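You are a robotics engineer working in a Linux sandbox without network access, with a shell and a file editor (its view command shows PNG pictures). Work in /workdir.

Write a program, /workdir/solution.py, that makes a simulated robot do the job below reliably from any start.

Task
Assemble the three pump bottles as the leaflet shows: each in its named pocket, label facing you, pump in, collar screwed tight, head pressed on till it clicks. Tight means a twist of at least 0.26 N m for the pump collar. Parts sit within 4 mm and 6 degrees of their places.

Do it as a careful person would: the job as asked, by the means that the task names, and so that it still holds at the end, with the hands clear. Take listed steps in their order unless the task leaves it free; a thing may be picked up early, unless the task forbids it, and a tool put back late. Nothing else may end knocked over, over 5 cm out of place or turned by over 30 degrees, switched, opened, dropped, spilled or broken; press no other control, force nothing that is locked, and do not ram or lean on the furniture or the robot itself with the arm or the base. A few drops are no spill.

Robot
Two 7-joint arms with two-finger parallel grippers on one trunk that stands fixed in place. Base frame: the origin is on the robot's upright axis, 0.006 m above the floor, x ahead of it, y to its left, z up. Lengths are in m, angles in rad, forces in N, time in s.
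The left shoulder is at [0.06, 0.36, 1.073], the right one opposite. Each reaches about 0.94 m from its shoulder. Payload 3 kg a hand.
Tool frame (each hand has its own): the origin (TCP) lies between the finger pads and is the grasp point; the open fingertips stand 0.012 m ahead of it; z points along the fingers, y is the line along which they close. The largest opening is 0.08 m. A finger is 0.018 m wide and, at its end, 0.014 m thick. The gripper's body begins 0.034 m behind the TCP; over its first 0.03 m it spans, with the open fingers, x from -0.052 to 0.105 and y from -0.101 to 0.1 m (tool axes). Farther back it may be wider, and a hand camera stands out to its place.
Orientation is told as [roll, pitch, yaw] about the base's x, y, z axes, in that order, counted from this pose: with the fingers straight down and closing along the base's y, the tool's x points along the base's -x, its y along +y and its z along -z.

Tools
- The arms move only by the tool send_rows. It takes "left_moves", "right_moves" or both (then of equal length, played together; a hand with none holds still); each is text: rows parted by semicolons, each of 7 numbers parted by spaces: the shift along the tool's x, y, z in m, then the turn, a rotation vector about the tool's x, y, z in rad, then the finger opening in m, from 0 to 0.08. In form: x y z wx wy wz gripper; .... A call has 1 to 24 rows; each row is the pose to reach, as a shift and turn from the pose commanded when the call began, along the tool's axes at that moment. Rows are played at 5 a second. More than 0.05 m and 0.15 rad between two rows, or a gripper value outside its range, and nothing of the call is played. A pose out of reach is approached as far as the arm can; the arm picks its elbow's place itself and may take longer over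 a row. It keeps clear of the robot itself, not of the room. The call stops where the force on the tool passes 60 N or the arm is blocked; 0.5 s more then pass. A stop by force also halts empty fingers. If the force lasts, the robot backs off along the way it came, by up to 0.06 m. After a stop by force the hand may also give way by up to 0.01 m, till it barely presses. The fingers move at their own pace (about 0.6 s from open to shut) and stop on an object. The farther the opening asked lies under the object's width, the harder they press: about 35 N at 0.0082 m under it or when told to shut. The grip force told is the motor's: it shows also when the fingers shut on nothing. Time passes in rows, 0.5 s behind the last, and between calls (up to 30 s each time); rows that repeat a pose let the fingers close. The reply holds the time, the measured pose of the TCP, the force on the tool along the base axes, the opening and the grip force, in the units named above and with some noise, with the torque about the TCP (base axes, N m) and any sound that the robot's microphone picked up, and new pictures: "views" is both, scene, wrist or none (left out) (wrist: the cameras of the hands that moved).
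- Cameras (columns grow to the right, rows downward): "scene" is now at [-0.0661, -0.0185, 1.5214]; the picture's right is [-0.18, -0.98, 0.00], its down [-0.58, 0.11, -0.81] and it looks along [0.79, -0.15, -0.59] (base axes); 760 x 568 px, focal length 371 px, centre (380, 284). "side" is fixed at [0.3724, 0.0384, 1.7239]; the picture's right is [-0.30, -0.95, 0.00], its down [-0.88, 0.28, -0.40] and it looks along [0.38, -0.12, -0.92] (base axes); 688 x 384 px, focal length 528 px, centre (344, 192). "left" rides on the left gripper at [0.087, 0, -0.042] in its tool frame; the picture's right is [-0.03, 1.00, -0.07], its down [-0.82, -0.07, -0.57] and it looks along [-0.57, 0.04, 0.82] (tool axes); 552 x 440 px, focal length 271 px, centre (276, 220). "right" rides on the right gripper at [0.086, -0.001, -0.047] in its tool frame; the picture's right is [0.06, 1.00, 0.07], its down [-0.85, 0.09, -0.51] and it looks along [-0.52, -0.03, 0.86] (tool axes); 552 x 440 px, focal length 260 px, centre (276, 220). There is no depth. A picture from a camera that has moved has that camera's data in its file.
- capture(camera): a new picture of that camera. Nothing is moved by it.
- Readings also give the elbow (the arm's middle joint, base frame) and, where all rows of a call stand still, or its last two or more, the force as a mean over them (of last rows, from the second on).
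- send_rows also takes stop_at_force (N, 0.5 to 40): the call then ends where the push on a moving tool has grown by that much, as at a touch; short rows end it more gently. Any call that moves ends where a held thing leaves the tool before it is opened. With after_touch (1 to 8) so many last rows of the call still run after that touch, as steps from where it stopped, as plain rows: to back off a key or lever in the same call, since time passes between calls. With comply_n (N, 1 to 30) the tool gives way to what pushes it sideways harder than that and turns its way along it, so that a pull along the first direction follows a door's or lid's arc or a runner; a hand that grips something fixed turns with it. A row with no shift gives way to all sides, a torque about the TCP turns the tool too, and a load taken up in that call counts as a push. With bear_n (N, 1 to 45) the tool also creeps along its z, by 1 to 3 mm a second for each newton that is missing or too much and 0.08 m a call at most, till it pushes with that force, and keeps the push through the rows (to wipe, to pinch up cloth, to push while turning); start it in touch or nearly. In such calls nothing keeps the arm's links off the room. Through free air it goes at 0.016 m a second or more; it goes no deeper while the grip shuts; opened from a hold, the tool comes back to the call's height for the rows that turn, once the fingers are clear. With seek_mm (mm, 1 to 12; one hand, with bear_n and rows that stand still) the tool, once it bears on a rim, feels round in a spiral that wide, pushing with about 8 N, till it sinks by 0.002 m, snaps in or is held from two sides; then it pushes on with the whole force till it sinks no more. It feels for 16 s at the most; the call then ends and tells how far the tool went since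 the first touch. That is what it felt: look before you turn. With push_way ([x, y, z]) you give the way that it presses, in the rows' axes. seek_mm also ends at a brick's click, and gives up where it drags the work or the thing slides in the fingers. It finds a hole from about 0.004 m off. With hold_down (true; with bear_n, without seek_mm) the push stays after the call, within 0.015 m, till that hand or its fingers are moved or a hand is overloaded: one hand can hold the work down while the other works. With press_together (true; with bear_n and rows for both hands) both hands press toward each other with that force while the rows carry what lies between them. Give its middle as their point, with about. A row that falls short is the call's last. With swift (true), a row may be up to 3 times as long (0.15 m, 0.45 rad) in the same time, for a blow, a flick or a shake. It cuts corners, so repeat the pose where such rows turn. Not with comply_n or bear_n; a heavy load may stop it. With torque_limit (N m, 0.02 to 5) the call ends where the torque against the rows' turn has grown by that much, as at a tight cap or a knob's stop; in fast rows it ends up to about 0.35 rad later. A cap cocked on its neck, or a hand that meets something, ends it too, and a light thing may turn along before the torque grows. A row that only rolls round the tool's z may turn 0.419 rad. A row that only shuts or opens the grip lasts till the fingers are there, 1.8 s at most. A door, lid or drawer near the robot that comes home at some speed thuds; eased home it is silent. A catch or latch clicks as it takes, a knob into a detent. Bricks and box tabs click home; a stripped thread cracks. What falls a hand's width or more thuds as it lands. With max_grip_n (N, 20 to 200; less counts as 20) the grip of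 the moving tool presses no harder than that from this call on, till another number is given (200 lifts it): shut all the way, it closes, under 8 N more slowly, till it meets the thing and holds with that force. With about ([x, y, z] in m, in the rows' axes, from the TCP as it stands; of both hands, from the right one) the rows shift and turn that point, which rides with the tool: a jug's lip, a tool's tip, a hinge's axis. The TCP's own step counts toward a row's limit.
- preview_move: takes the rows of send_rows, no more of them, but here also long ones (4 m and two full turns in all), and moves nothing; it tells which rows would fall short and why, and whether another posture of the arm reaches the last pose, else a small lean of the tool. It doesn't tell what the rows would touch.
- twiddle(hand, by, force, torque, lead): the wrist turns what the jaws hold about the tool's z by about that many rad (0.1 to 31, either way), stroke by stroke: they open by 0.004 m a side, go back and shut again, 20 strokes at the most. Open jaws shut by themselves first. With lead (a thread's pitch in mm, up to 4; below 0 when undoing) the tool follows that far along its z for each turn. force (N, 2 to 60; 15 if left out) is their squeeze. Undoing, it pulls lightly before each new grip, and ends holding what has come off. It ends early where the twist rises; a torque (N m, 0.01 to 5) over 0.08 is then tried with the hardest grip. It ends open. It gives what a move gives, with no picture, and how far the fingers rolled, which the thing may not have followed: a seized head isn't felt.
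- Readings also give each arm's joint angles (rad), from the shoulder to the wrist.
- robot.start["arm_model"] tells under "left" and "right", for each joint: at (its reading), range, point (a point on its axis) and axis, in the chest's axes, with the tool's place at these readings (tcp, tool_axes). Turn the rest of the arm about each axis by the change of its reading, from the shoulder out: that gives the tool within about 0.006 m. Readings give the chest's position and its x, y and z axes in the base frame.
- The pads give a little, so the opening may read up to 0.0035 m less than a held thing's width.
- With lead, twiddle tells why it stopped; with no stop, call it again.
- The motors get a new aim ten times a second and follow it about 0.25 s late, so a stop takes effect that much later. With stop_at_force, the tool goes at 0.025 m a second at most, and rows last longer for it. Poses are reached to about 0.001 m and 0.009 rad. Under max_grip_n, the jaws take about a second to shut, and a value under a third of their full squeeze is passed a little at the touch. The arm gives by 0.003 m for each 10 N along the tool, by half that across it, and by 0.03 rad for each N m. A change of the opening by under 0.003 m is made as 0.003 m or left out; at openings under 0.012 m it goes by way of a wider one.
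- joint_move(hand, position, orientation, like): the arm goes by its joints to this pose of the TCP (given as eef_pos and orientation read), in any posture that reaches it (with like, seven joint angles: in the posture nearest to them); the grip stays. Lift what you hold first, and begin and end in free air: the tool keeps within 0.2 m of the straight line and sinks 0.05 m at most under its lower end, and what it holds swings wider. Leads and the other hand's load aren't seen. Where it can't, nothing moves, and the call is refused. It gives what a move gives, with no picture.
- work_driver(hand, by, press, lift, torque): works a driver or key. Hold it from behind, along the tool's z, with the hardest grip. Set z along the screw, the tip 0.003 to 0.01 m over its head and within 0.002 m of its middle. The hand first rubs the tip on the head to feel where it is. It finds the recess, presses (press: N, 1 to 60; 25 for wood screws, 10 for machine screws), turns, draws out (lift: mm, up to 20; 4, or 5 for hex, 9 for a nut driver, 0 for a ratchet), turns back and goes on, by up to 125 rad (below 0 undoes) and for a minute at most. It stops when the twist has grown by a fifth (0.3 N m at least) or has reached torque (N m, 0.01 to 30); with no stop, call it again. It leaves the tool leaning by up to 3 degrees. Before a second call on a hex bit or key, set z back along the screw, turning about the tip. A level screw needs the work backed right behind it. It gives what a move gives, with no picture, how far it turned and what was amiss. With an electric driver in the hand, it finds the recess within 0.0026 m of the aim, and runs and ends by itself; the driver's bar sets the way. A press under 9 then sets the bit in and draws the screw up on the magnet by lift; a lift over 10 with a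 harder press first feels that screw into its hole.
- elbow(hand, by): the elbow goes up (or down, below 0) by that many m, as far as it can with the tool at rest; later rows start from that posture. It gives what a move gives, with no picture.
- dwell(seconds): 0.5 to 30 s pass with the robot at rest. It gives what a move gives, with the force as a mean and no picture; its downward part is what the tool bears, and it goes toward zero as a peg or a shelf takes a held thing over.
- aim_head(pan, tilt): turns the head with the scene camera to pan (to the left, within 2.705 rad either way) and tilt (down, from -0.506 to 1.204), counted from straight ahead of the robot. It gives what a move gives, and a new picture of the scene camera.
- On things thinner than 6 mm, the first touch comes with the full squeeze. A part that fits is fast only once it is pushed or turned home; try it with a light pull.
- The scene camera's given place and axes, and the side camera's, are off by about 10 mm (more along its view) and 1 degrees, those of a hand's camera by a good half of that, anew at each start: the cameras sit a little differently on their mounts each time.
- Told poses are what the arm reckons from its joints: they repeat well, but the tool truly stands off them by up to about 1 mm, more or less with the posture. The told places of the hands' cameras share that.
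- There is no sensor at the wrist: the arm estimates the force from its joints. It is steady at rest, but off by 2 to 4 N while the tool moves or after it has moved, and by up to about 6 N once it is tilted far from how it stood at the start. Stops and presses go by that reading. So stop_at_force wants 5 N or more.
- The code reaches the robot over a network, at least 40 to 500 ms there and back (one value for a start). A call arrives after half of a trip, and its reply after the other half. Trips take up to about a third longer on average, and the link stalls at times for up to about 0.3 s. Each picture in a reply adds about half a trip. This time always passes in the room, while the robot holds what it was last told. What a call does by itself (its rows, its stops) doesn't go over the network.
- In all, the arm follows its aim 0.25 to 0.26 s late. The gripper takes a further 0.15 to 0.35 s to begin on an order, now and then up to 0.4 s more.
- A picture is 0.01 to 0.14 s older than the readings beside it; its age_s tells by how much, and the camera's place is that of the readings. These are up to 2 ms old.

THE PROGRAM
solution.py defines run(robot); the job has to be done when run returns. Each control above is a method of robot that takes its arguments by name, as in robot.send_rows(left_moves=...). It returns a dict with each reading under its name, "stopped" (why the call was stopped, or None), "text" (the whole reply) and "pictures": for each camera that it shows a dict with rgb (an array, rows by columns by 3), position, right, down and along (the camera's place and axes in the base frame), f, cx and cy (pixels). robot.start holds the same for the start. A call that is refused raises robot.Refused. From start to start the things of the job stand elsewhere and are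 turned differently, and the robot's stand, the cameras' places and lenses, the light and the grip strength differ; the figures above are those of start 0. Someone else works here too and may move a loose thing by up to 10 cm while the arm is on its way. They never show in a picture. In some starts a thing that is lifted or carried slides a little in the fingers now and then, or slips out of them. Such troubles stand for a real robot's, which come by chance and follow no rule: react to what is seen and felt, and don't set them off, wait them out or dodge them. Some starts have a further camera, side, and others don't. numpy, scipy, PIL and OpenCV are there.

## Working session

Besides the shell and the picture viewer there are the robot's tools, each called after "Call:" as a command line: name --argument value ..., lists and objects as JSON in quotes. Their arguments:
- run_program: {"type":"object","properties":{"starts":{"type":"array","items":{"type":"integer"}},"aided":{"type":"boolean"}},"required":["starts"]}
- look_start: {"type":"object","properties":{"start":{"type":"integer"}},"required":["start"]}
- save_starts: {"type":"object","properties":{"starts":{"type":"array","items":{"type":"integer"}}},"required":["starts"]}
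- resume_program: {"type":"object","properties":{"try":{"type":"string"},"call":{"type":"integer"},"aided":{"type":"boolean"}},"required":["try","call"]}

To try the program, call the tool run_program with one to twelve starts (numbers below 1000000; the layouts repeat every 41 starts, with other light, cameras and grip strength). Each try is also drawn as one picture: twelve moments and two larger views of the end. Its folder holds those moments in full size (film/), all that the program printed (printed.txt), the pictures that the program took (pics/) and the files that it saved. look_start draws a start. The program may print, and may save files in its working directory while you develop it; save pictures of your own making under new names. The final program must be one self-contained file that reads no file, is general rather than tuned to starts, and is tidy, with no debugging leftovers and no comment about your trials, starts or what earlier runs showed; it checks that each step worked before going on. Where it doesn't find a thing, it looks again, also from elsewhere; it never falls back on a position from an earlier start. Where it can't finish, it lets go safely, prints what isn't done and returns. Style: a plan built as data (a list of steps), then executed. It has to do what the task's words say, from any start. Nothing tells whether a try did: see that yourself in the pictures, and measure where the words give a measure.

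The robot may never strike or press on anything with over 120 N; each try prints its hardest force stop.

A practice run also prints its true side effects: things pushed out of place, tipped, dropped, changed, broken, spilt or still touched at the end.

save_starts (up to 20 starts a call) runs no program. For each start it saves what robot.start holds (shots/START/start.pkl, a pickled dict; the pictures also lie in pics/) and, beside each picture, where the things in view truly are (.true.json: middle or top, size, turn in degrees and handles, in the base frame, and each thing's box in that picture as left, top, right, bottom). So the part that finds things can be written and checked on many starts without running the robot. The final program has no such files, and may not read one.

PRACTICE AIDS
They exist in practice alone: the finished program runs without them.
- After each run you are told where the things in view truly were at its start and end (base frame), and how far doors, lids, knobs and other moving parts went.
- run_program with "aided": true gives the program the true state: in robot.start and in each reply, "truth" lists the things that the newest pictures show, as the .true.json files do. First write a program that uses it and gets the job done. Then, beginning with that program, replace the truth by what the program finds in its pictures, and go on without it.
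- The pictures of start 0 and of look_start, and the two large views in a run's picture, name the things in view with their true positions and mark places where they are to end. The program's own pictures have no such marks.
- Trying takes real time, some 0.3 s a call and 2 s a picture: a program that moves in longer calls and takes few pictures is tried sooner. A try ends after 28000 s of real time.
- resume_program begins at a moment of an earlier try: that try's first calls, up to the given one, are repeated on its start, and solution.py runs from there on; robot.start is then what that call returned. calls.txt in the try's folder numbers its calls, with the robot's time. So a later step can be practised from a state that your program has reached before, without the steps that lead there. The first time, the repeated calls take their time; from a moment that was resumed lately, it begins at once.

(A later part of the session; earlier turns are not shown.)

```bash
cd /workdir && cat src/10_geometry.py src/15_shapes.py src/16_parts.py
```

```text
"""Assemble three pump bottles in a stone holder.

The holder is set down with its name plates toward the robot. Then, as on the leaflet, come the
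bottles, the pumps, the collars and the heads. Everything is found with the hand cameras, by
fitting the outlines of the parts to the pictures. Lengths are in m, angles in rad.
"""
import contextlib
import copy
import functools
import itertools
from dataclasses import dataclass, field, replace

import cv2
import numpy as np
from scipy import linalg, ndimage
from scipy.spatial.transform import Rotation


class Trouble(Exception):
    """A step did not work; it may be tried again."""


class Slipped(Trouble):
    """The held thing has left the fingers."""


# ---------------------------------------------------------------- poses (4 x 4 matrices)

X, Y, Z = np.eye(3)


def pose(at=(0, 0, 0), turn=(0, 0, 0)):
    """The pose with this origin and this rotation vector."""
    result = np.eye(4)
    result[:3, :3] = cv2.Rodrigues(np.asarray(turn, float))[0]
    result[:3, 3] = at
    return result


def upright(x, y, z, yaw=0.0):
    return pose((x, y, z), yaw * Z)


def shifted(frame, by):
    return pose(by) @ frame


def inverse(frame):
    return np.linalg.inv(frame)


def carry(frame, points):
    return np.asarray(points) @ frame[:3, :3].T + frame[:3, 3]


def turn_of(frame):
    return Rotation.from_matrix(frame[:3, :3]).as_rotvec()


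def yaw_of(frame):
    return np.arctan2(frame[1, 0] - frame[0, 1], frame[0, 0] + frame[1, 1])


def tilt_of(frame):
    return np.arccos(np.clip(frame[2, 2], -1, 1))


def apart(first, second):
    """Horizontal distance of two poses."""
    return np.hypot(*(first[:2, 3] - second[:2, 3]))


def wrap(angle, period=2 * np.pi):
    return (angle + period / 2) % period - period / 2


def norm(vectors):
    return np.linalg.norm(vectors, axis=-1)


def unit(vectors):
    return vectors / np.maximum(norm(vectors), 1e-9)[..., None]


def dot(first, second):
    return np.sum(first * second, axis=-1)


def level(angle):
    """Horizontal unit vectors."""
    return np.stack([np.cos(angle), np.sin(angle), np.zeros_like(angle)], axis=-1)


def swing(start, end):
    """The shortest rotation vector from one unit vector to another."""
    axis = np.cross(start, end)
    return unit(axis) * np.arctan2(norm(axis), start @ end)


FINGERS_DOWN = pose(turn=np.pi * Y)


def tool_pose(at, yaw=0.0, lean=0.0):
    """Fingers down at a point; a positive lean lowers the camera's side of the hand."""
    return pose(at, yaw * Z) @ pose(turn=-lean * Y) @ FINGERS_DOWN

# ---------------------------------------------------------------- shapes

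PAINTS = ("plain", "black", "pale", "wood", "brass", "brown", "green", "blue")
EDGE = np.dtype([("point", float, 3), ("direction", float, 3), ("faces", float, (2, 3)), ("sharp", bool),
                 ("rounding", float), ("margin", float), ("paint", int)])


class Prism:
    """An upright convex prism: its planes and points along its edges. Without a paint, it isn't looked for."""

    def __init__(self, outline, low, high, paint, rounding=0.0, creases=True):
        foot, top = (np.column_stack([outline, np.full(len(outline), z)]) for z in (low, high))
        following = np.roll(np.arange(len(outline)), -1)
        sides = unit(np.cross(foot[following] - foot, Z))
        self.rounding = rounding
        self.normals = np.vstack([sides, Z, -Z])
        self.offsets = np.append(dot(sides, foot), [high, -low]) + rounding
        self.centre = (foot + top).mean(axis=0) / 2
        self.radius = norm(top - self.centre).max() + rounding

        spacing = np.clip(self.radius / 8, 0.003, 0.008)
        margin = np.clip(0.4 * np.min(dot(sides, foot - self.centre) + rounding), self.radius / 14, 0.009)
        edges = []
        for this, then in enumerate(following):
            for start, end, face, sharp in ((foot[this], foot[then], -Z, creases),
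                                            (top[this], top[then], Z, creases),
                                            (foot[then], top[then], sides[then], creases and len(outline) == 4)):
                count = int(norm(end - start) / spacing + 0.8)
                edges += [(start + (end - start) * (index + 0.5) / count, unit(end - start), (sides[this], face),
                           sharp, rounding, margin, PAINTS.index(paint) if paint else -1) for index in range(count)]
        self.edges = np.array(edges, EDGE)

    def moved(self, frame):
        other, turn = copy.deepcopy(self), frame[:3, :3].T
        other.centre, other.normals = carry(frame, self.centre), self.normals @ turn
        other.offsets += other.normals @ frame[:3, 3]
        other.edges["point"] = carry(frame, self.edges["point"])
        for name in ("direction", "faces"):
            other.edges[name] = self.edges[name] @ turn
        return other

    def distance(self, points):
        return np.max(points @ self.normals.T - self.offsets, axis=-1)

    def hides(self, eye, points):
        """Whether the lines from the eye to the points pass through the prism."""
        gap = self.normals @ eye - self.offsets + 0.0005 + 0.3 * self.rounding
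        rate = (points - eye) @ self.normals.T + 1e-12
        cut = -gap / rate
        return np.max(np.where(rate < 0, cut, 0), axis=1) < np.min(np.where(rate > 0, cut, 1), axis=1, initial=1)


def box(length, width, low, high, paint="plain", x=0.0, y=0.0, rounding=0.0):
    corners = np.array([(-1, -1), (1, -1), (1, 1), (-1, 1)]) * (length / 2 - rounding, width / 2 - rounding)
    return Prism(corners + (x, y), low + rounding, high - rounding, paint, rounding, high > low and not rounding)


def rod(radius, low, high, paint="plain"):
    circle = level(np.arange(24) * np.pi / 12)[:, :2]
    return Prism(1.005 * radius * circle, low, high, paint, creases=paint != "black")


class Shape:
    """Prisms that make up a body; period is the turn after which it looks the same."""

    def __init__(self, *prisms, period=2 * np.pi):
        self.prisms, self.period = prisms, period
        edges = np.concatenate([prism.edges for prism in prisms])
        self.edges = edges[edges["paint"] >= 0]
        points = edges["point"] + edges["rounding"][:, None] * edges["faces"].sum(axis=1)
        self.points = points[np.unique(np.round(points / 0.004), axis=0, return_index=True)[1]]
        self.grain = max(np.percentile(self.edges["margin"], 60), 0.003)

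    def yaws(self):
        """Turns close enough to each other for one of them to match any picture."""
        step = 2 * self.grain / norm(self.points[:, :2]).max()
        return np.linspace(0, self.period, int(self.period / min(step, 0.2)) + 1, endpoint=False)


@dataclass(eq=False)
class Thing:
    name: str
    shape: Shape
    pose: np.ndarray = field(default_factory=pose)
    scale: float = 1.0
    rests_on: object = None
    agreement: float = 0.0
    lost: bool = False

    @property
    def kind(self):
        return self.name.split()[-1]

    @property
    def at(self):
        return self.pose[:3, 3]

    def to_base(self, points):
        return carry(self.pose, self.scale * np.asarray(points))

    def to_own(self, points):
        return (points - self.at) @ self.pose[:3, :3] / self.scale

    def joined(self, others):
        """This thing and others as one body."""
        prisms = [prism.moved(pose(self.to_own(other.at), turn_of(inverse(self.pose) @ other.pose)))
                  for other in others for prism in other.shape.prisms]
        return replace(self, shape=Shape(*self.shape.prisms, *prisms)) if others else self

    def hides(self, eye, points):
        eye, points = self.to_own(eye), self.to_own(points)
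        rays = unit(points - eye)
        hidden = np.zeros(len(points), bool)
        for prism in self.shape.prisms:
            toward = prism.centre - eye
            near = (rays @ toward) ** 2 > toward @ toward - prism.radius ** 2
            if near.any():
                hidden[near] |= prism.hides(eye, points[near])
        return hidden

    def outline(self, eye):
        """The edges that face the eye, in the base frame; only those on the silhouette keep their paint."""
        edges = self.shape.edges
        rays = unit(self.to_own(eye) - edges["point"])
        facing = np.sum(dot(edges["faces"], rays[:, None]) > 0, axis=1)
        across = np.cross(edges["direction"], rays)
        shown = ((facing == 1) | ((facing == 2) & edges["sharp"])) & (norm(across) > 0.15)
        edges, across = edges[shown], unit(across[shown])
        outward = np.sign(dot(across, edges["faces"].sum(axis=1)))[:, None]
        edges["point"] = self.to_base(edges["point"] + edges["rounding"][:, None] * outward * across)
        edges["direction"] = outward * edges["direction"] @ self.pose[:3, :3].T
        edges["paint"] *= facing[shown] == 1
        return edges[~self.hides(eye, edges["point"])]

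# ---------------------------------------------------------------- the kit and the hand
# Nominal sizes; the kit's true scale is measured. A part's front is its -y.

POCKET_PITCH, POCKET_FLOOR, HOLDER_TOP = 0.084, 0.010, 0.036
BOTTLE_TOP, STEM_TOP, TUBE_LENGTH = 0.116, 0.036, 0.108
TRAY_FLOOR, RACK_LINE, RACK_TOP, RACK_PITCH = 0.005, 0.065, 0.120, 0.075
COLLAR_LOOSE, COLLAR_TIGHT, THREAD_PITCH, HEAD_DEPTH = 0.0054, 0.013, 0.0033, 0.0086
COLLAR_WIDTH, FINGERTIP = 0.036, 0.012
COLOURS = ("brown", "green", "blue")
ROW, SIDES = (-1, 0, 1), (-1, 1)

HOLDER = Shape(box(0.2596, 0.0916, 0.0007, HOLDER_TOP, "pale"),
               *(box(0.0533, 0.0533, HOLDER_TOP, HOLDER_TOP, "black", x=place * POCKET_PITCH) for place in ROW),
               period=np.pi)
BOTTLES = {colour: Shape(box(0.052, 0.052, 0, 0.1, colour, rounding=0.006), rod(0.0137, 0.1, 0.1155),
                         rod(0.0091, BOTTLE_TOP, BOTTLE_TOP, "black"), period=np.pi / 2) for colour in COLOURS}
PUMP = Shape(rod(0.0024, -TUBE_LENGTH, -0.04), rod(0.0075, -0.032, 0), rod(0.0134, 0, 0.002, "pale"),
             rod(0.0066, 0.002, 0.0188, "black"), rod(0.0054, 0.018, 0.027, "black"),
             rod(0.0034, 0.026, 0.0352, "black"), period=0)
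COLLAR = Shape(rod(0.018, 0, 0.017, "brass"), rod(0.0071, 0.017, 0.017, "black"), period=0)
HEAD = Shape(rod(0.009, 0.001, 0.012, "black"), rod(0.0123, 0.012, 0.0212, "black"),
             box(0.008, 0.03, 0.0145, 0.0214, "black", y=-0.0228, rounding=0.0015))
PUMP_TRAY = Shape(box(0.27, 0.23, 0.0135, 0.0135, "wood"), box(0.22, 0.04, 0.114, RACK_TOP, "wood", y=RACK_LINE),
                  *(box(0.008, 0.04, TRAY_FLOOR, 0.114, x=side * 0.106, y=RACK_LINE) for side in SIDES),
                  *(box(0.005, 0.23, 0, 0.016, None, x=side * 0.1325) for side in SIDES),
                  *(box(0.27, 0.005, 0, 0.016, None, y=side * 0.1125) for side in SIDES))

HAND_BODY = (box(0.044, 0.208, -0.100, -0.034), box(0.064, 0.07, -0.105, -0.06),
             box(0.032, 0.034, -0.080, -0.043, x=-0.036), box(0.04, 0.028, -0.085, -0.046, x=0.1),
             box(0.07, 0.028, -0.095, -0.070, x=0.055), box(0.06, 0.18, -0.135, -0.100),
             Prism(0.048 * level(np.arange(8) * np.pi / 4)[:, :2], -0.2, -0.105, "plain"))
HAND_CORNERS = np.array([(x, side * y, z) for side in SIDES for x, y, z in (
    (0.009, 0.03, 0.012), (-0.009, 0.03, 0.012), (0.022, 0.104, -0.034), (-0.022, 0.104, -0.034),
    (0.12, 0.014, -0.046), (-0.052, 0.017, -0.043))])


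@functools.lru_cache(maxsize=None)
def fingers_at(opening):
    return [box(width, thickness, low, high, y=side * (opening + thickness) / 2) for side in SIDES
            for width, thickness, low, high in ((0.018, 0.015, -0.008, 0.012), (0.021, 0.027, -0.034, -0.008))]
```

```bash
cd /workdir && cat src/30_vision.py
```

```text
# ---------------------------------------------------------------- pictures

TABLE_GREEN = np.float32([108, 126, 100])


def ramp(values, none, full):
    return np.clip((values - none) / (full - none), 0, 1)


def tints(colours):
    """How much redder and how much bluer than green the colours are, and how light."""
    red, green, blue = np.moveaxis(np.log((np.maximum(colours, 0) + 8) / 108), -1, 0)
    return red - green, blue - green, np.maximum(np.maximum(red, green), blue)


def paints_of(colours):
    """How much the colours look like each of the paints; a difference of 1 is a clear one."""
    red, blue, light = tints(colours)
    lit, brown = ramp(light, -1.0, -0.25), ramp(red + 0.25 * blue, 0.25, 0.5)
    likeness = {"plain": 0 * lit, "black": -light / 0.7, "brown": brown,
                "pale": lit * ramp(red, -0.15, -0.03) * ramp(np.hypot(red, blue), 0.55, 0.25),
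                "wood": lit * ramp(red, 0.0, 0.12) * ramp(red - blue, 0.25, 0.5),
                "brass": (1 - brown) * ramp(red, -0.15, 0.0) * ramp(blue, -0.35, -1.0),
                "green": ramp(red, -0.2, -0.42) * ramp(blue, 0.0, -0.15),
                "blue": ramp(red, 0.05, -0.2) * ramp(blue, 0.0, 0.3)}
    return np.stack([likeness[paint] for paint in PAINTS], axis=-1)


def table_colour(image):
    """The colour of the table, which is the greenest large thing in an overview."""
    red, _, light = tints(image)
    lit = light > np.percentile(light, 30)
    return np.median(image[lit & (red < np.percentile(red[lit], 20))], axis=0)


def edge_directions(image):
    """At each pixel, the direction across the edge as a doubled angle; its length tells how clear it is."""
    across, down = (cv2.Sobel(np.sqrt(image + 10), -1, *order) for order in ((1, 0), (0, 1)))
    cosine, sine, energy = (cv2.GaussianBlur(product.sum(axis=2), (0, 0), 0.8)
                            for product in (across ** 2 - down ** 2, 2 * across * down, across ** 2 + down ** 2))
    return (cosine + 1j * sine) / (energy + np.percentile(energy, 40) + 1e-3)


class View:
    """A picture of a hand camera, and where it was taken."""

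    def __init__(self, arm, picture):
        self.arm = arm
        self.tool = camera_pose(picture) @ inverse(arm.told_mount)
        self.focal, self.middle = picture["f"], np.array([picture["cx"], picture["cy"]]) - 0.5
        self.image = cv2.GaussianBlur(np.float32(picture["rgb"]), (0, 0), 0.7)
        if arm.balance is None:
            arm.balance = TABLE_GREEN / table_colour(self.image)
        self.image *= arm.balance
        self.clear = np.pad(np.ones(self.image.shape[:2], np.uint8)[3:-3, 3:-3], 3)
        for prism in fingers_at(round(arm.width, 3)):
            pixels = self.project(carry(self.tool, prism.centre + 1.12 * (prism.edges["point"] - prism.centre)))
            cv2.fillConvexPoly(self.clear, cv2.convexHull(np.int32(pixels)), 0)
        self.paints = np.where(self.clear[..., None], paints_of(self.image), np.nan).astype(np.float32)
        self.directions = edge_directions(self.image)

    @property
    def camera(self):
        return self.tool @ self.arm.mount

    @property
    def eye(self):
        return self.camera[:3, 3]

    def project(self, points):
        local = carry(inverse(self.camera), points)
        return self.focal * local[..., :2] / np.maximum(local[..., 2:], 1e-3) + self.middle

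    def cells(self, pixels):
        """Row and column of pixels; those outside the picture fall on its masked border."""
        return tuple(np.clip(pixels[..., 1 - axis] + 0.5, 0, size - 1).astype(int)
                     for axis, size in enumerate(self.clear.shape))

    def colours(self, points):
        return self.image[self.cells(self.project(points))]

    def sees(self, points, things):
        seen, eye = self.clear[self.cells(self.project(points))] > 0, self.eye
        for thing in things:
            if seen.any():
                seen[seen] = ~thing.hides(eye, points[seen])
        return seen

    def edges(self, thing, things):
        """The part of a thing's outline that is in view."""
        edges = thing.outline(self.eye)
        return edges[self.sees(edges["point"], [other for other in things if other.name != thing.name])]

    def across(self, points, directions):
        """Pixels of points on edges, and the picture's directions across the edges."""
        pixels = self.project(points)
        return pixels, unit(self.project(points + 1e-4 * directions) - pixels)[..., ::-1] * (1, -1)

    def nearest_steps(self, pixels, normals, spread):
        """How far along each normal the likeliest step of colour lies, and how clear it is."""
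        offsets = np.arange(-np.ceil(2.5 * spread) - 1.5, np.ceil(2.5 * spread) + 1.6, 0.5)
        profiles = cv2.remap(self.image, np.float32(pixels[:, None] + offsets[:, None] * normals[:, None]), None,
                             cv2.INTER_CUBIC, borderMode=cv2.BORDER_REPLICATE)
        slopes = norm(profiles[:, 2:] - profiles[:, :-2]) / np.sqrt(4 * profiles.mean(axis=(1, 2)) + 40)[:, None]
        before, peak, after = slopes[:, :-2], slopes[:, 1:-1], slopes[:, 2:]
        places = offsets[2:-2] + 0.25 * (after - before) / np.maximum(2 * peak - before - after, 1e-6)
        merit = np.where((peak >= before) & (peak > after), peak * np.exp(-0.5 * (offsets[2:-2] / spread) ** 2), 0)
        best = np.arange(len(pixels)), merit.argmax(axis=1)
        return np.where(merit[best] > 0, places[best], 0), merit[best] ** 2 / (merit[best] ** 2 + 1)

    def contrasts(self, edges, shifts=np.zeros(3), narrow=1.0):
        """For shifted edges, how much more of their paint lies just inside them than just outside."""
        outward = narrow * edges["margin"][:, None] * unit(np.cross(edges["direction"], self.eye - edges["point"]))
        inner, outer = (self.paints[(*self.cells(self.project(edges["point"] + side * outward + shifts[..., None, :])),
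                                     edges["paint"])] for side in SIDES)
        return np.clip(np.nan_to_num(inner - outer), -1, 1)


def fit(moving, views, things, slack, shared=(0, 0), mounts=(0, 0), spreads=(4, 3, 2, 1.5, 1, 1), guides=None):
    """Move things till their outlines lie on the pictures' edges, or on those of their guides.

    The columns of slack are the shifts and turns by which each may be off; shared tells the same for
    their common height and scale, and mounts for the cameras' shift and turn on the hands.
    """
    arms = list(dict.fromkeys(view.arm for view in views))
    slacks = linalg.block_diag(*shared, *[slack] * len(moving), *np.tile(np.repeat(mounts, 3), len(arms)))
    gone = np.linalg.pinv(slacks) @ np.concatenate([np.zeros(2 + 6 * len(moving)), *(arm.mount_error for arm in arms)])
    outlines, first_cameras = {}, {view: view.camera for view in views}
    for count, spread in enumerate(spreads):
        matrix, pull = np.eye(len(slacks)), -gone
        for thing, view in guides or itertools.product(moving, views):
            if count % 3 == 0:
                edges = view.edges(thing, things)
                outlines[thing, view] = thing.to_own(edges["point"]), edges["direction"]
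            own_points, directions = outlines[thing, view]
            if len(own_points) < 6:
                continue
            points, camera = thing.to_base(own_points), view.camera
            pixels, normals = view.across(points, directions)
            if guides:
                aims = carry(camera @ inverse(first_cameras[view]), guides[thing, view].to_base(own_points))
                misses, weights = dot(view.project(aims) - pixels, normals), 1
            else:
                misses, weights = view.nearest_steps(pixels, normals, spread)
            local, levers = carry(inverse(camera), points), points - thing.at
            seen_rate = np.column_stack([view.focal * normals, dot(view.middle - pixels, normals)]) / local[:, 2:]
            rate = seen_rate @ camera[:3, :3].T
            first, mount = 2 + 6 * moving.index(thing), 2 + 6 * (len(moving) + arms.index(view.arm))
            columns = np.r_[0:2, first:first + 6, mount:mount + 6]
            rates = np.column_stack([rate[:, 2], dot(rate, levers), rate, np.cross(levers, rate),
                                     -seen_rate, -np.cross(local, seen_rate)]) @ slacks[np.ix_(columns, columns)]
            weights = weights / (0.25 * spread ** 2 + misses ** 2)
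            matrix[np.ix_(columns, columns)] += (rates.T * weights) @ rates
            pull[columns] += (rates.T * weights) @ misses
        step = np.linalg.solve(matrix, pull)
        gone, change = gone + step, slacks @ step
        twists = change[2:].reshape(-1, 6)
        for thing, twist in zip(moving, twists):
            thing.pose = pose(thing.at + twist[:3] + change[0] * Z, twist[3:]) @ shifted(thing.pose, -thing.at)
            thing.scale *= 1 + change[1]
        for arm, twist in zip(arms, twists[len(moving):]):
            arm.mount_error = arm.mount_error + twist


def agreement(thing, views, things):
    """How well the pictures show a thing at its pose, from 0 to 1."""
    matches, contrasts = [], []
    for view in views:
        edges = view.edges(thing, things)
        pixels, normals = view.across(edges["point"], edges["direction"])
        matches.extend((view.directions[view.cells(pixels)] * (normals @ (1, -1j)) ** 2).real)
        contrasts.extend(view.contrasts(edges[edges["paint"] > 0], narrow=0.6))
    match, contrast = (max(sum(values), 0) / (len(values) + 5) for values in (matches, contrasts))
    return match ** 0.75 * contrast ** 0.25


def fitted(thing, frame, views, things, slack):
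    """The sighting of a thing that begins with a guess at its pose."""
    seen = replace(thing, pose=frame)
    fit([seen], views, things, slack, spreads=(6, 5, 4, 3, 3, 2, 1.5, 1, 1))
    seen.agreement = agreement(seen, views, things)
    return seen


def best_first(sightings):
    return sorted(sightings, key=lambda seen: -seen.agreement)


def search(thing, views, things, stances, reach, slack, tries=3):
    """Sightings of a thing within a horizontal reach of some poses, the best first."""
    count = int(np.ceil(reach / thing.shape.grain))
    steps = thing.shape.grain * np.arange(-count, count + 1)
    shifts = steps[:, None, None] * X + steps[:, None] * Y
    strips = np.array_split(np.arange(len(steps)), int(np.ceil(reach / 0.08)))
    scores = np.zeros((len(stances), len(steps), len(steps)))
    for (index, stance), view, rows, columns in itertools.product(enumerate(stances), views, strips, strips):
        tile = np.ix_(rows, columns)
        middle = shifts[tile].mean(axis=(0, 1))
        edges = replace(thing, pose=shifted(stance, middle)).outline(view.eye)
        edges = edges[edges["paint"] > 0]
        edges = edges[np.linspace(0, len(edges) - 1, 40).astype(int)]
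        scores[index][tile] += view.contrasts(edges, shifts[tile] - middle).mean(axis=-1)
    best = scores.max(axis=0)
    peaks = np.argwhere((best == ndimage.maximum_filter(best, 5)) & (best > 0.25 * best.max()))
    sightings = []
    for peak in sorted(peaks, key=lambda peak: -best[tuple(peak)])[:tries]:
        around = norm(shifts - shifts[tuple(peak)]) < 2 * thing.shape.grain
        nearby = scores[:, around]
        guesses = [shifted(stances[index], shifts[around][nearby[index].argmax()])
                   for index in np.argsort(-nearby.max(axis=1))[:6]]
        sightings.append(best_first(fitted(thing, guess, views, things, slack) for guess in guesses)[0])
    return best_first(sightings)
```

```bash
cd /workdir && cat src/40_bench.py
```

```text
# ---------------------------------------------------------------- what is known of the table

SEEN = 0.42
STANDING = np.diag((0.02, 0.02, 0, 0, 0, 0.3))
FLOATING = np.diag((0.03, 0.03, 0.02, 0, 0, 0.3))
HELD_FIRM = np.diag((0, 0.0005, 0, 0, 0, 0.1))
HELD_LOOSE = np.diag((0.0002, 0.0005, 0.003, 0.01, 0.1, 0.1))
MOUNT_SLACK = (0.005, 0.007)
CELL = 0.005
GROUND = np.stack(np.meshgrid(np.arange(0.4, 1.1, CELL), np.arange(-0.6, 0.8, CELL), 0, indexing="ij"), -1)[:, :, 0]


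def ground_cells(points):
    cells = np.round((points[..., :2] - GROUND[0, 0, :2]) / CELL).astype(int)
    return tuple(np.clip(cells[..., axis], 0, GROUND.shape[axis] - 1) for axis in range(2))


def front_grid(xs, zs, depth):
    """Points on a thing's front, in its own frame, row by row."""
    return np.array([[(x, -depth, z) for x in xs] for z in zs])


class Bench:
    """Where the things are, and where there is room."""

    def __init__(self):
        self.things, self.table, self.scale = [], 0.0, 1.0
        self.holder = self.tray = None
        self.order = COLOURS
        self.room = np.zeros(GROUND.shape[:2])
        self.backdrop = np.zeros((0, 3))

    def named(self, name):
        return next(thing for thing in self.things if thing.name == name)

    def load(self, thing):
        """Everything that rests on a thing."""
        direct = [other for other in self.things if other.rests_on is thing]
        return direct + [more for other in direct for more in self.load(other)]

    def move(self, thing, to):
        change = to @ inverse(thing.pose)
        for each in (thing, *self.load(thing)):
            each.pose = change @ each.pose

    def add(self, names, shape, views, at, reach, rests_on=None):
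        """Find so many standing things of a shape around a point."""
        sample = Thing(names[0], shape, scale=self.scale, rests_on=rests_on)
        stances = [upright(*at, yaw) for yaw in shape.yaws()]
        found = []
        for seen in search(sample, views, self.things, stances, reach, FLOATING, tries=3 * len(names) + 1):
            if seen.agreement > 0.7 * SEEN and all(apart(seen.pose, other.pose) > 0.02 for other in found):
                found.append(seen)
        if len(found) < len(names):
            raise Trouble(f"the {names[len(found)]} is not to be seen")
        found = [replace(seen, name=name, pose=upright(*seen.at[:2], at[2], yaw_of(seen.pose)))
                 for seen, name in zip(found, names)]
        self.things += found
        return found

    def find_holder(self, views):
        stances = [upright(0.77, 0.1, height, yaw) for height in (0.70, 0.74, 0.78) for yaw in HOLDER.yaws()]
        sightings = [seen for view in views[1:-1]
                     for seen in search(Thing("holder", HOLDER), [view], [], stances, 0.24, FLOATING, tries=2)]
        self.holder = max(sightings, key=lambda seen: seen.agreement, default=None)
        if self.holder is None or self.holder.agreement < SEEN:
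            raise Trouble("the holder is not to be seen")
        self.things = [self.holder]
        self.calibrate(views, 0.06)

    def find_parts(self, left_views, right_views):
        (x, y, _), floor = self.holder.at, self.table + TRAY_FLOOR * self.scale
        for colour in COLOURS:
            self.add([f"{colour} bottle"], BOTTLES[colour], left_views, (x - 0.05, y + 0.3, floor), 0.3)
        ordinals = ("first", "second", "third")
        pumps = self.add([f"{which} pump" for which in ordinals], PUMP, right_views,
                         (x, y - 0.3, self.table + RACK_TOP * self.scale), 0.24)
        right, middle, left = sorted((pump.at for pump in pumps), key=lambda at: at[1])
        if norm(left + right - 2 * middle) > 0.02:
            raise Trouble("the pumps are not to be seen in their rack")
        rack = upright(*middle[:2], self.table, np.arctan2(*(right - left)[1::-1]))
        self.tray = Thing("pump tray", PUMP_TRAY, rack @ pose(-RACK_LINE * self.scale * Y), self.scale)
        self.things.append(self.tray)
        for pump in pumps:
            pump.rests_on = self.tray
        for name, shape in (("collar", COLLAR), ("head", HEAD)):
            self.add([f"{which} {name}" for which in ordinals], shape, right_views,
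                     self.tray.to_base((0, -0.03, TRAY_FLOOR)), 0.14, self.tray)

    def calibrate(self, views, reach):
        """Fit the things, their scale, the table's height and the cameras' mounts to all views at once."""
        guides = {}
        for thing, view in itertools.product(self.things, views):
            if thing is not self.tray and len(view.edges(thing, self.things)) > 0.6 * len(thing.outline(view.eye)):
                for seen in search(thing, [view], self.things, [thing.pose], reach, FLOATING, tries=2)[:1]:
                    if seen.agreement > SEEN:
                        guides[thing, view] = seen
        if len({view for _, view in guides}) < len(views) / 2:
            raise Trouble("the pictures do not agree")
        fit(self.things, views, self.things, STANDING, (0.05, 0.1), MOUNT_SLACK, (30, 20, 10, 6, 4, 3), guides)
        fit(self.things, views, self.things, STANDING, (0.01, 0.02), MOUNT_SLACK)
        self.table, self.scale = self.holder.at[2], self.holder.scale

    def set_height(self, table, views):
        """Take the table's height from a touch, and fit the cameras' mounts to that."""
        for share in (0.5, 1):
            rise = share * (table - self.table)
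            self.table += rise
            for thing in self.things:
                thing.pose = shifted(thing.pose, rise * Z)
            fit(self.things, views, self.things, STANDING, (0, 0.02), MOUNT_SLACK)
        self.scale = self.holder.scale

    def map_table(self, views):
        """Note how much bare table there is around each spot, and what stands behind the work."""
        points = (GROUND + self.table * Z).reshape(-1, 3)
        looks, green, wood = np.zeros((3, len(points)))
        table_red, table_blue, _ = tints(TABLE_GREEN)
        for view in views:
            seen, colours = view.sees(points, self.things), view.colours(points)
            red, blue, _ = tints(colours)
            looks += seen
            green += seen & (abs(red - table_red + 0.02) < 0.09) & (abs(blue - table_blue + 0.03) < 0.15)
            wood += seen & (red - blue > 0.3) & (red > 0.05)
        under = [(abs(thing.to_own(points)[:, :2]) < thing.shape.points[:, :2].max(axis=0) + rim).all(axis=1)
                 for thing, rim in ((self.holder, 0.008), (self.tray, 0.002), (self.holder, 0.05))]
        bare = (green > 0.45 * looks) | under[0] | (under[2] & (looks == 0))
        bare = ndimage.median_filter(bare.reshape(self.room.shape), 5)
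        self.room = CELL * ndimage.distance_transform_edt(np.pad(bare & ~under[1].reshape(bare.shape), 1))[1:-1, 1:-1]
        low = bare | ((green + wood > 0.4 * looks) | under[1]).reshape(bare.shape)
        behind = ndimage.binary_opening(~low & (GROUND[..., 0] > self.holder.at[0]), iterations=5)
        behind = np.logical_or.accumulate(ndimage.binary_propagation(behind & (GROUND[..., 0] > 1.0), mask=behind))
        face = GROUND[behind & ~ndimage.binary_erosion(behind, border_value=1)][::2]
        self.backdrop = np.vstack([face + (self.table + height) * Z for height in np.arange(0.03, 0.28, 0.03)])

    def face_tints(self, thing, turn, grid, views):
        """For each view that shows a side of a thing: how squarely it does, and the tints on a grid there."""
        side = replace(thing, pose=thing.pose @ pose(turn=turn * Z))
        points = side.to_base(grid)
        for view in views:
            facing = unit(points.mean(axis=(0, 1)) - view.eye) @ side.pose[:3, 1]
            if facing > 0.25 and view.sees(points.reshape(-1, 3), self.things).all():
                yield facing, np.array(tints(view.colours(points)))

    def read_label(self, bottle, views):
        """Evidence for the label on each of a bottle's sides: above 0 it is there, at 0 the side is unseen."""
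        grid = front_grid(np.linspace(-0.015, 0.015, 7), (0.030, 0.041, 0.083, 0.093), 0.026)
        evidence = np.zeros(4)
        for side in range(4):
            for facing, (_, _, light) in self.face_tints(bottle, side * np.pi / 2, grid, views):
                lighter = min(np.median(light[1] - light[0]), np.median(light[2] - light[3]))
                evidence[side] += facing * np.clip(lighter / 0.08 - 1, -1, 2)
        return evidence

    def read_plates(self, views):
        """Evidence for the name plates on the holder's front and back, with the order of their colours."""
        grid = front_grid(POCKET_PITCH * (np.arange(36) / 12 - 1.5 + 1 / 24), (0.015, 0.024, 0.031), 0.046)
        hues = {"brown": (0.8, -0.3), "green": (-0.8, -0.5), "blue": (-0.4, 0.9)}
        orders = list(itertools.permutations(COLOURS))
        evidence = np.zeros((2, len(orders)))
        for side in range(2):
            for facing, tint in self.face_tints(self.holder, side * np.pi, grid, views):
                plates = np.median((tint[:2, :2].mean(axis=1) - tint[:2, 2]).reshape(2, 3, 12)[..., 2:-2], axis=-1).T
                match = np.array([np.sum((plates - plates.mean(axis=0)) * [hues[colour] for colour in order])
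                                  for order in orders])
                evidence[side] += facing * np.maximum(match / 0.1 - 1, -1)
        return evidence.max(axis=1), orders[evidence.max(axis=0).argmax()]

    def spot(self, thing, views, reach=0.012, stances=None):
        """Look for a thing, with what rests on it, around where it is believed to be; tells whether it is there."""
        load = self.load(thing)
        others = [other for other in self.things if other is not thing and other not in load and not other.lost]
        rivals = [other for other in others if other.kind == thing.kind]
        slack = STANDING * (1, 1, 1, 1, 1, thing.shape.period > 0 and thing.rests_on is not self.holder)
        whole = thing.joined(load)
        sightings = search(whole, views, others, stances or [thing.pose], reach, slack, tries=1 if reach < 0.03 else 6)
        sightings += [fitted(whole, thing.pose @ pose(turn=turn * Z), views, others, slack)
                      for turn in ((0, 0.06, -0.06) if slack[5, 5] and not load else (0,))]
        for seen in best_first(sightings):
            thing.agreement = seen.agreement
            if seen.agreement < SEEN:
                break
            if all(apart(seen.pose, rival.pose) > 0.015 for rival in rivals):
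                turn = yaw_of(inverse(thing.pose) @ seen.pose)
                self.move(thing, seen.pose @ pose(turn=(wrap(turn, whole.shape.period or 1e-6) - turn) * Z))
                thing.lost = False
                return True
        return False

    def spot_in_hand(self, arm, view):
        """See how the held part is turned between the fingers, and whether it has slid."""
        part, tool = arm.held, arm.pose
        axes = linalg.block_diag(tool[:3, :3], tool[:3, :3]) * (1, 1, 1, 1, 1, part.shape.period > 0)
        axes[:3] += np.cross(axes[3:].T, part.at - tool[:3, 3]).T
        turned = [part.pose @ pose(turn=turn * Z) for turn in (0, 0.08, -0.08)]
        slid = [tool @ pose(shift * Z, nod * Y) @ arm.held_pose for shift in (0, 0.005) for nod in (0, 0.12, -0.12)]
        firm, loose = (best_first(fitted(part, guess, [view], self.things, axes @ slack) for guess in guesses)[0]
                       for guesses, slack in ((turned, HELD_FIRM), (turned + slid[1:], HELD_LOOSE)))
        seen = loose if loose.agreement > firm.agreement + 0.1 else firm
        part.pose, part.agreement, arm.held_pose = seen.pose, seen.agreement, inverse(tool) @ seen.pose

    def clearance_of(self, arm, poses):
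        held = arm.held and replace(arm.held, pose=arm.held_pose)
        return self.clearance(poses, max(arm.opening, arm.width), (arm.held,), held).min()

    def clearance(self, poses, opening, ignored=(), held=None):
        """For each tool pose, the least distance of the hand and of what it holds from everything else."""
        points = np.vstack([self.backdrop] + [thing.to_base(thing.shape.points)
                                              for thing in self.things if thing not in ignored])
        bodies = [(pose(), 1.0, (*HAND_BODY, *fingers_at(round(opening, 3))))]
        if held is not None:
            bodies.append((held.pose, held.scale, held.shape.prisms))
        gaps = []
        for tool in poses:
            gap = min(0.05, 0.008 + carry(tool, HAND_CORNERS)[:, 2].min() - self.table - TRAY_FLOOR)
            near = points[norm(points - tool[:3, 3]) < 0.25]
            for offset, scale, prisms in bodies:
                own = carry(inverse(tool @ offset), near) / scale
                for prism in prisms:
                    close = own[norm(own - prism.centre) < prism.radius + 0.025]
                    gap = min(gap, scale * prism.distance(close).min(initial=1))
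            gaps.append(gap)
        return np.array(gaps)
```

```bash
cd /workdir && cat src/50_plan.py; cat dev/trace.py
```

```text
# ---------------------------------------------------------------- choosing grips, ways and places

FACING_ROBOT = -np.pi / 2
HOVER = 0.07
ALL_ROUND = np.arange(24) * np.pi / 12
LEANS = (0, 0.1, -0.1, 0.2, -0.2, 0.3, -0.3, 0.4, -0.4)
MOST_STRAIN = 0.95


@dataclass(frozen=True)
class Hold:
    """Where the fingers take a part: the TCP and the tool's yaw in the part's frame, and the width there."""
    at: tuple
    yaw: float
    width: float
    cost: float = 0.0


@dataclass(frozen=True)
class Handling:
    """How a part is held, how far it rises to come free, and how far it sinks to its seat."""
    holds: list
    spare_opening: float
    lift: float
    entry: float
    lean_cost: float
    slants: tuple = (0,)
    pushes: tuple = (8,)
    proud: float = 0.004


def handling_of(part):
    size = part.scale
    if part.shape is HOLDER:
        height = HOLDER_TOP * size - 0.008
        walls = [Hold((0, side * 0.0363 * size, height), yaw, 0.0193 * size) for side in SIDES for yaw in (0, np.pi)]
        dividers = [Hold((side * POCKET_PITCH * size / 2, 0, height), way * np.pi / 2, 0.0307 * size)
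                    for side in SIDES for way in SIDES]
        return Handling(walls + dividers, 0.02, 0.035, 0.035, 1.5, pushes=(), proud=0.012)
    if part.shape is PUMP:
        length = TUBE_LENGTH * size + 0.012
        return Handling([Hold((0, 0, 0.0175), yaw, 0.0132 * size) for yaw in ALL_ROUND], 0.02, length, length, 6)
    if part.shape is COLLAR:
        holds = [Hold((0, 0, height), yaw, 0.036 * size, cost)
                 for height, cost in ((0.017, 0), (0.011 * size + 0.0135, 2)) for yaw in ALL_ROUND]
        return Handling(holds, 0.009, 0, (STEM_TOP + COLLAR_LOOSE) * size + 0.008, 3, (0, 0.6, -0.6), (5,), 0.007)
    if part.shape is HEAD:
        holds = [Hold((0, 0, height), side * np.pi / 2 + skew, 0.0246 * size, cost + abs(skew))
                 for height, cost in ((0.019 * size, 0), (0.011 * size + 0.0135, 1))
                 for side in SIDES for skew in (0, 0.25, -0.25, 0.5, -0.5)]
        return Handling(holds, 0.009, 0, HEAD_DEPTH * size + 0.008, 3, (0, 0.6, -0.6), (35, 45), 0.003)
    holds = [Hold((0, 0, BOTTLE_TOP * size + 0.001), yaw, 0.0274 * size) for yaw in ALL_ROUND]
    return Handling(holds, 0.02, 0.04, (HOLDER_TOP - POCKET_FLOOR) * size + 0.012, 5)


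@dataclass
class Seat:
    """Where a part belongs: a pose in the frame of its support, or in the base frame."""
    support: Thing
    offset: np.ndarray

    @property
    def pose(self):
        return self.support.pose @ self.offset if self.support else self.offset


@dataclass
class Transfer:
    """A way to bring a part to its seat: tool is the grip in the part's frame, turn the part's on the seat."""
    cost: float
    arm: Arm
    tool: np.ndarray
    width: float
    opening: float
    way: np.ndarray
    path: list
    turn: float = 0.0


def strain_cost(strain):
    return np.where(strain > MOST_STRAIN, np.inf, strain ** 2)


def gap_cost(gap):
    return np.where(gap < 0, np.inf, 3 * ramp(gap, 0.012, 0) ** 3)


def path_cost(bench, arm, path, opening, ignored):
    cost = strain_cost(arm.strain(np.array(path)).max())
    if np.isinf(cost):
        return np.inf
    aside = abs(wrap(arm.attitude(path[0])[1] - arm.bearing(path[0][:3, 3])))
    return float(cost + 0.05 * aside + gap_cost(bench.clearance(path, opening, ignored).min()))


def rising(tool, height, way=Z):
    return [shifted(tool, part * way) for part in np.linspace(0, height, int(height / 0.025) + 2)]


def picks(bench, arm, part, lean, ignored):
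    """The ways in which a hand with this lean can take a part from where it is."""
    handling = handling_of(part)
    for hold in handling.holds:
        tool, opening = tool_pose(hold.at, hold.yaw, lean), hold.width + handling.spare_opening
        grip = part.pose @ tool
        options = []
        for slant in handling.slants:
            way = unit(Z + slant * np.cross(grip[:3, 1], Z))
            path = rising(grip, max(HOVER, handling.lift), way)
            path += rising(path[-1], 0.05)[1:] if slant else []
            cost = path_cost(bench, arm, path, opening, ignored) + 0.3 * abs(slant)
            options.append(Transfer(cost + hold.cost + handling.lean_cost * abs(lean), arm, tool, hold.width,
                                    opening, way, path))
            if cost < 0.3:
                break
        best = min(options, key=lambda option: option.cost)
        if np.isfinite(best.cost):
            yield best


def plan_transfer(bench, arms, part, seat):
    """The easiest way to bring a part onto a seat, or None."""
    handling, ignored = handling_of(part), [part, seat.support]
    if seat.support not in (None, bench.holder):
        ignored += bench.load(seat.support)
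    best, place_costs = None, {}
    for lean, arm in itertools.product(LEANS, arms):
        if best and best.cost < handling.lean_cost * abs(lean):
            break
        for pick in picks(bench, arm, part, lean, (part,)):
            for turn in (0,) if part.shape.period else ALL_ROUND:
                tool = seat.pose @ pose(turn=turn * Z) @ pick.tool
                key = arm, tuple(np.round(tool, 4).flat)
                if key not in place_costs:
                    place_costs[key] = path_cost(bench, arm, rising(tool, handling.entry), pick.opening, ignored)
                if pick.cost + place_costs[key] < (best.cost if best else np.inf):
                    best = replace(pick, cost=pick.cost + place_costs[key], turn=turn)
    return best


def reach_cost(arm, points, lean_cost):
    """How hard it is for an arm to work at each of these points."""
    return np.min([strain_cost(arm.strain(np.array([tool_pose(at, arm.bearing(at), lean) for at in points])))
                   + lean_cost * lean for lean in (0, 0.1, 0.2, 0.3)], axis=0)


def crowding_cost(bench, arm, part, feet):
    """How hard it is to pick a part up when a bottle stands at each of these points."""
    ignored = [thing for thing in bench.things if thing is part or bench.tray not in (thing, thing.rests_on)]
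    heights, radii = bench.scale * np.array([(0.05, 0.085, 0.13, 0.16), (0.03, 0.03, 0.018, 0.018)])
    column = feet[:, None] + heights[:, None] * Z
    costs = np.full(len(feet), 4.0)
    for pick in (pick for lean in LEANS[:7] for pick in picks(bench, arm, part, lean, ignored)):
        open_ = costs > pick.cost
        own = np.array([carry(inverse(tool), column[open_]) for tool in pick.path])
        gaps = np.min([prism.distance(own) - radii for prism in HAND_BODY], axis=(0, 1, 3))
        costs[open_] = np.minimum(costs[open_], pick.cost + gap_cost(gaps))
    return costs


def holder_places(bench, left, right):
    """Poses on the bare table in which the holder faces the robot, the handiest first."""
    holder = bench.holder
    outline = holder.scale * HOLDER.points[::3]
    places, costs = [], []
    for yaw in FACING_ROBOT + np.array([0, 0.12, -0.12, 0.24, -0.24]):
        centres = GROUND[::2, ::2][bench.room[::2, ::2] > 0.045] + bench.table * Z
        centres = centres[np.all([norm(centres - arm.shoulder) < 0.92 for arm in (left, right)], axis=0)]
        room = bench.room[ground_cells(centres[:, None] + carry(pose(turn=yaw * Z), outline))].min(axis=1)
        places += [upright(*centre, yaw) for centre in centres[room > 0.008]]
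        costs.extend(3 * abs(yaw - FACING_ROBOT) + 2 * ramp(room[room > 0.008], 0.04, 0.005) ** 2)
    if abs(wrap(yaw_of(holder.pose) - FACING_ROBOT)) < 0.1:
        places, costs = places + [holder.pose], costs + [-0.3]
    if not places:
        return []
    feet = np.array([carry(place, holder.scale * POCKET_PITCH * np.outer(ROW, X)) for place in places])
    spots, index = np.unique(np.round(feet.reshape(-1, 3) / 0.008) * 0.008, axis=0, return_inverse=True)
    index = index.reshape(-1, 3)
    reach = reach_cost(left, spots + 0.17 * bench.scale * Z, 5) + reach_cost(right, spots + 0.27 * bench.scale * Z, 8)
    costs = costs + np.minimum(reach, 6)[index].sum(axis=1)
    for part in bench.things:
        if part.shape in (COLLAR, HEAD):
            costs += crowding_cost(bench, right, part, spots)[index].max(axis=1)
    return [places[each] for each in np.argsort(costs)]


def within_reach(arm, tool):
    """The tool pose, drawn toward the shoulder as far as it has to be."""
    inward = -level(arm.bearing(tool[:3, 3]))
    return next((each for each in rising(tool, 0.15, inward) if arm.strain(each) < MOST_STRAIN), tool)


def route(bench, arm, goal):
    """Corners of a clear way for the hand and its load to a pose, as low as it can be."""
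    start = arm.pose

    def gap(*corners):
        path = [corners[0]] + arm.lines(corners, 0.02, 0.14)
        if arm.strain(np.array(path)).max() > max(1, arm.strain(start) + 0.02):
            return -1
        return bench.clearance_of(arm, path)

    least = min(0.008, gap(start), gap(goal)) - 0.002
    for height in np.arange(min(start[2, 3], goal[2, 3]), max(start[2, 3], goal[2, 3], bench.table + 0.4) + 0.05, 0.02):
        up, over = (within_reach(arm, shifted(end, (height - end[2, 3]) * Z)) if height > end[2, 3] else end
                    for end in (start, goal))
        turns = [[shifted(over, up[:3, 3] - over[:3, 3])], [shifted(up, over[:3, 3] - up[:3, 3])]]
        for between in [[]] + turns * (arm.held is bench.holder):
            if gap(up, *between, over) > 0.015 and min(gap(start, up), gap(over, goal)) > least:
                return [corner for corner in (up, *between, over) if corner is not start and corner is not goal] + [goal]
    raise Trouble(f"there is no clear way for the {arm.side} hand")


def vantages(bench, arm, target, distance, azimuth, pitch):
    """Poses from which a hand's camera looks at a point, nearest to the wished direction first."""
    mount = arm.mount
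    for turn, nod in sorted(itertools.product((0, 0.25, -0.25, 0.5, -0.5), (0, 0.15, -0.15, 0.3, -0.3)), key=norm):
        along = np.sin(pitch + nod) * level(azimuth + turn) - np.cos(pitch + nod) * Z
        tool = tool_pose((0, 0, 0), azimuth + turn, pitch + nod - np.arctan2(-mount[0, 2], mount[2, 2]))
        tool = shifted(tool, target - distance * along - (tool @ mount)[:3, 3])
        if tool[0, 3] > 0.33 and arm.strain(tool) < 0.7 and bench.clearance_of(arm, [tool]) > 0.02:
            yield np.hypot(turn, nod) + arm.strain(tool), tool

# ======== dev only
import pickle as _pk, time as _tm, traceback as _tb, sys as _sys
np.set_printoptions(precision=4,suppress=True,linewidth=200)
class _T:
    n=0; clock=0; truth=[]; f=None; log=[]; job=None
def _say(*a):
    if _T.f: print(*a,file=_T.f,flush=True)
def _where():
    f=_sys._getframe(2); o=[]
    while f:
        n=f.f_code.co_name
        if n in('carry_out','run'): break
        if n not in('send','play','w') and n[0] not in '<_': o.append(n)
        f=f.f_back
    return '.'.join(o[:3][::-1])
class _Proxy:
    def __init__(s,r): s.r=r; s.start=r.start; s.Refused=r.Refused
    def __getattr__(s,name):
        def call(**k):
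            try: r=getattr(s.r,name)(**k)
            except s.Refused as e: _T.log.append((name,str(e))); _say('REFUSED',e); raise
            _T.n+=1
            _T.log.append((name,{**r,'pictures':{c:{a:b for a,b in p.items() if a!='rgb'} for c,p in r.get('pictures',{}).items()}}))
            if name=='capture': _T.truth=r.get('truth') or []; _say(_T.n,'PIC',k['camera'],_where()); return r
            h=k.get('hand') or('left' if 'left_moves' in k else 'right'); _T.clock=r['clock']
            ex=[l[:110] for l in r['text'].split('\n') if not l.startswith(('clock','left_','right_','chest','head pan','left joints','right joints'))]
            ex=['TOUCH' if 'the push' in e or 'by as much' in e else e for e in ex]
            _say(_T.n,r['clock'],h[0],_where(),r[h+'_eef_pos'],r[h+'_orientation'],'F',r[h+'_ft_force'],'M',r[h+'_moment'][2],'w',r[h+'_width'],round(r[h+'_finger_force']),*ex)
            return r
        return call
_KEY={'holder':'holder','bottle':'bottle','pump':'dip','collar':'collar','head':'head','tray':'pump tray'}
_MID={'holder':(0,0,.018),'bottle':(0,0,.058),'pump':(0,0,-.036),'collar':(0,0,.0085),'head':(0,-.01275,.011),'tray':(0,0,.06)}
def _err(t):
    c=t.to_base(_MID[t.kind]); C=[x for x in _T.truth if (t.name.split()[0] if t.kind=='bottle' else _KEY[t.kind]) in x['name']]
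    if not C: return 'no truth'
    x=min(C,key=lambda x:norm(c-x['centre']))
    return 'err %s yaw %.0f tilt %.0f/%s'%(((c-x['centre'])*1e3).round(1),np.degrees(wrap(yaw_of(t.pose)-np.radians(x['yaw']))) if t.shape.period else 0,np.degrees(tilt_of(t.pose)),x['tilt'])
def _wrap(o,name,after=None,before=None):
    f=o[name] if isinstance(o,dict) else getattr(o,name)
    def w(*a,**k):
        b=before(*a) if before else None; t=_tm.process_time(); r=f(*a,**k)
        if after: after(r,b,_tm.process_time()-t,*a)
        return r
    o.__setitem__(name,w) if isinstance(o,dict) else setattr(o,name,w)
_wrap(Bench,'spot',lambda r,b,dt,s,t,*a:_say('   spot',t.name,r,'%.2f'%t.agreement,'moved',((t.at-b[:3,3])*1e3).round(1),'%.1f'%np.degrees(wrap(yaw_of(t.pose)-yaw_of(b))),_err(t),'%.1fs'%dt),lambda s,t,*a:t.pose)
def _ih(r,b,dt,s,arm,v):
    d=arm.held_pose@inverse(b); _say('   inhand',arm.held.name,'%.2f'%arm.held.agreement,(d[:3,3]*1e3).round(1),np.degrees(turn_of(d)).round(1),_err(arm.held),'%.1fs'%dt)
_wrap(Bench,'spot_in_hand',_ih,lambda s,arm,v:arm.held_pose)
_wrap(Bench,'set_height',lambda r,b,dt,s,h,v:_say('   table %.4f seen %.4f scale %.3f'%(h,b,s.scale),[round(x['size'][0]/(.26 if 'holder' in x['name'] else .27),3) for x in _T.truth if 'holder' in x['name'] or x['name']=='pump tray'],*[a.mount_error*1e3 for a in _T.job.arms]),lambda s,h,v:s.table)
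_wrap(Bench,'read_label',lambda r,b,dt,s,t,v:_say('   label',t.name,r.round(1)))
_wrap(Bench,'read_plates',lambda r,b,dt,s,v:_say('   plates',r[0].round(1),r[1]))
_wrap(globals(),'plan_transfer',lambda r,b,dt,B,A,p,*a:_say('   plan',p.name,r and '%s cost %.1f lean %.1f at %s way %s'%(r.arm.side,r.cost,tilt_of(r.tool@FINGERS_DOWN),r.tool[:3,3],r.way.round(1)),'%.1fs'%dt))
def _step(job,step):
    _T.job=job; _say('== STEP',PLAN.index(step),step.what,'after call',_T.n)
    if not globals().get('_REPLAY'): _save(job,'state_%02d.pkl'%PLAN.index(step))
def _shapes(): return {'h':HOLDER,'p':PUMP,'c':COLLAR,'d':HEAD,'t':PUMP_TRAY,**BOTTLES,**{k:v for k,v in globals().items() if isinstance(v,type) and v.__module__==Job.__module__}}
def _save(job,fn):
    K={id(v):k for k,v in _shapes().items()}
    class P(_pk.Pickler):
        def persistent_id(s,o): return 'robot' if isinstance(o,_Proxy) else 'reply' if isinstance(o,dict) and 'pictures' in o else K.get(id(o))
    try: P(open(fn,'wb')).dump(job.__dict__)
    except Exception as e: _say('no state',e)
def _load(fn,robot):
    class U(_pk.Unpickler):
        def persistent_load(s,k): return robot if k=='robot' else robot.start if k=='reply' else _shapes()[k]
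    job=Job.__new__(Job); job.__dict__.update(U(fn).load()); return job
_wrap(globals(),'carry_out',None,_step)
_print=print
def print(*a,**k):
    _print(*a,**k)
    if 'file' not in k: _say('!!',*a)
_run=run
def run(robot):
    _T.f=_T.f or open('trace.txt','w')
    try:
        if globals().get('_STATE'):
            import io,base64,zlib
            job=_load(io.BytesIO(zlib.decompress(base64.b64decode(_STATE))),_Proxy(robot))
            for step in PLAN[_FROM:_TO]:
                if not carry_out(job,step): break
        else: _run(_Proxy(robot))
    except Exception:
        if globals().get('_REPLAY'): raise
        print(_tb.format_exc()[-700:])
    finally:
        if not globals().get('_REPLAY'): _pk.dump((dict(robot.start),_T.log),open('log.pkl','wb'))
    print('clock',_T.clock,'calls',_T.n,'cpu %.0f'%_tm.process_time())
```

```bash
cd /workdir && for d in runs/022_*; do echo $d; grep -h PECK $d/trace.txt | sed 's/.*PECK//' | tr '\n' '|'; echo; done
```

```text
runs/022_start10
 -4 x -3.5 y 0.5 z 7.5 False| 4 x 3.9 y 0.5 z 7.3 False| -3 x -3.1 y -0.1 z 7.7 False| 3 x 2.8 y -0.9 z 7.3 False| -2.2 x -2.2 y -0.2 z 7.4 False| 2.2 x 2.0 y 0.7 z 7.0 False| -1.5 x -1.2 y -0.2 z 5.4 False| 1.5 x 0.7 y 0.6 z 5.2 False| -0.8 x -0.3 y -0.0 z 5.2 False| 0.8 x 0.8 y 0.1 z 5.0 False| 0 x 0.3 y 0.4 z 5.0 False|
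runs/022_start104
 -4 x -4.5 y 0.2 z 8.4 False| 4 x 3.4 y 0.1 z 8.5 False| -3 x -3.1 y -0.2 z 8.5 False| 3 x 3.5 y 0.1 z 8.4 False| -2.2 x -2.2 y 0.0 z 8.5 False| 2.2 x 1.9 y 0.2 z 7.8 False| -1.5 x -1.9 y -0.5 z 7.5 False| 1.5 x 1.8 y -0.4 z 7.1 False| -0.8 x -1.3 y -0.4 z 7.2 False| 0.8 x 1.0 y -0.1 z 7.0 False| 0 x -0.2 y 0.9 z 7.0 False|
runs/022_start105

runs/022_start106
 -4 x -4.5 y -0.5 z 8.2 False| 4 x 3.6 y 0.1 z 6.8 False| -3 x -3.0 y 0.2 z 7.7 False| 3 x 3.1 y -0.1 z 6.9 False| -2.2 x -2.3 y -0.2 z 7.6 False| 2.2 x 2.2 y 0.5 z 6.7 False| -1.5 x -1.5 y -0.1 z 7.6 False| 1.5 x 1.4 y 0.2 z 6.7 False| -0.8 x -0.3 y 1.0 z 7.1 False| 0.8 x 0.5 y -0.6 z 7.0 False| 0 x 0.3 y 0.4 z 6.7 False|
runs/022_start107

runs/022_start108
 -4 x -3.3 y 0.2 z 9.0 False| 4 x 4.1 y 0.1 z 8.9 False| -3 x -2.8 y -0.0 z 8.8 False| 3 x 2.9 y -0.1 z 7.7 False| -2.2 x -1.9 y -0.6 z 8.0 False| 2.2 x 1.7 y 0.3 z 7.5 False| -1.5 x -0.8 y 0.8 z 7.7 False| 1.5 x 1.3 y 0.2 z 7.3 False| -0.8 x -0.9 y -0.1 z 7.5 False| 0.8 x 0.0 y 0.0 z 7.5 False| 0 x 0.5 y 0.6 z 7.2 False|
```

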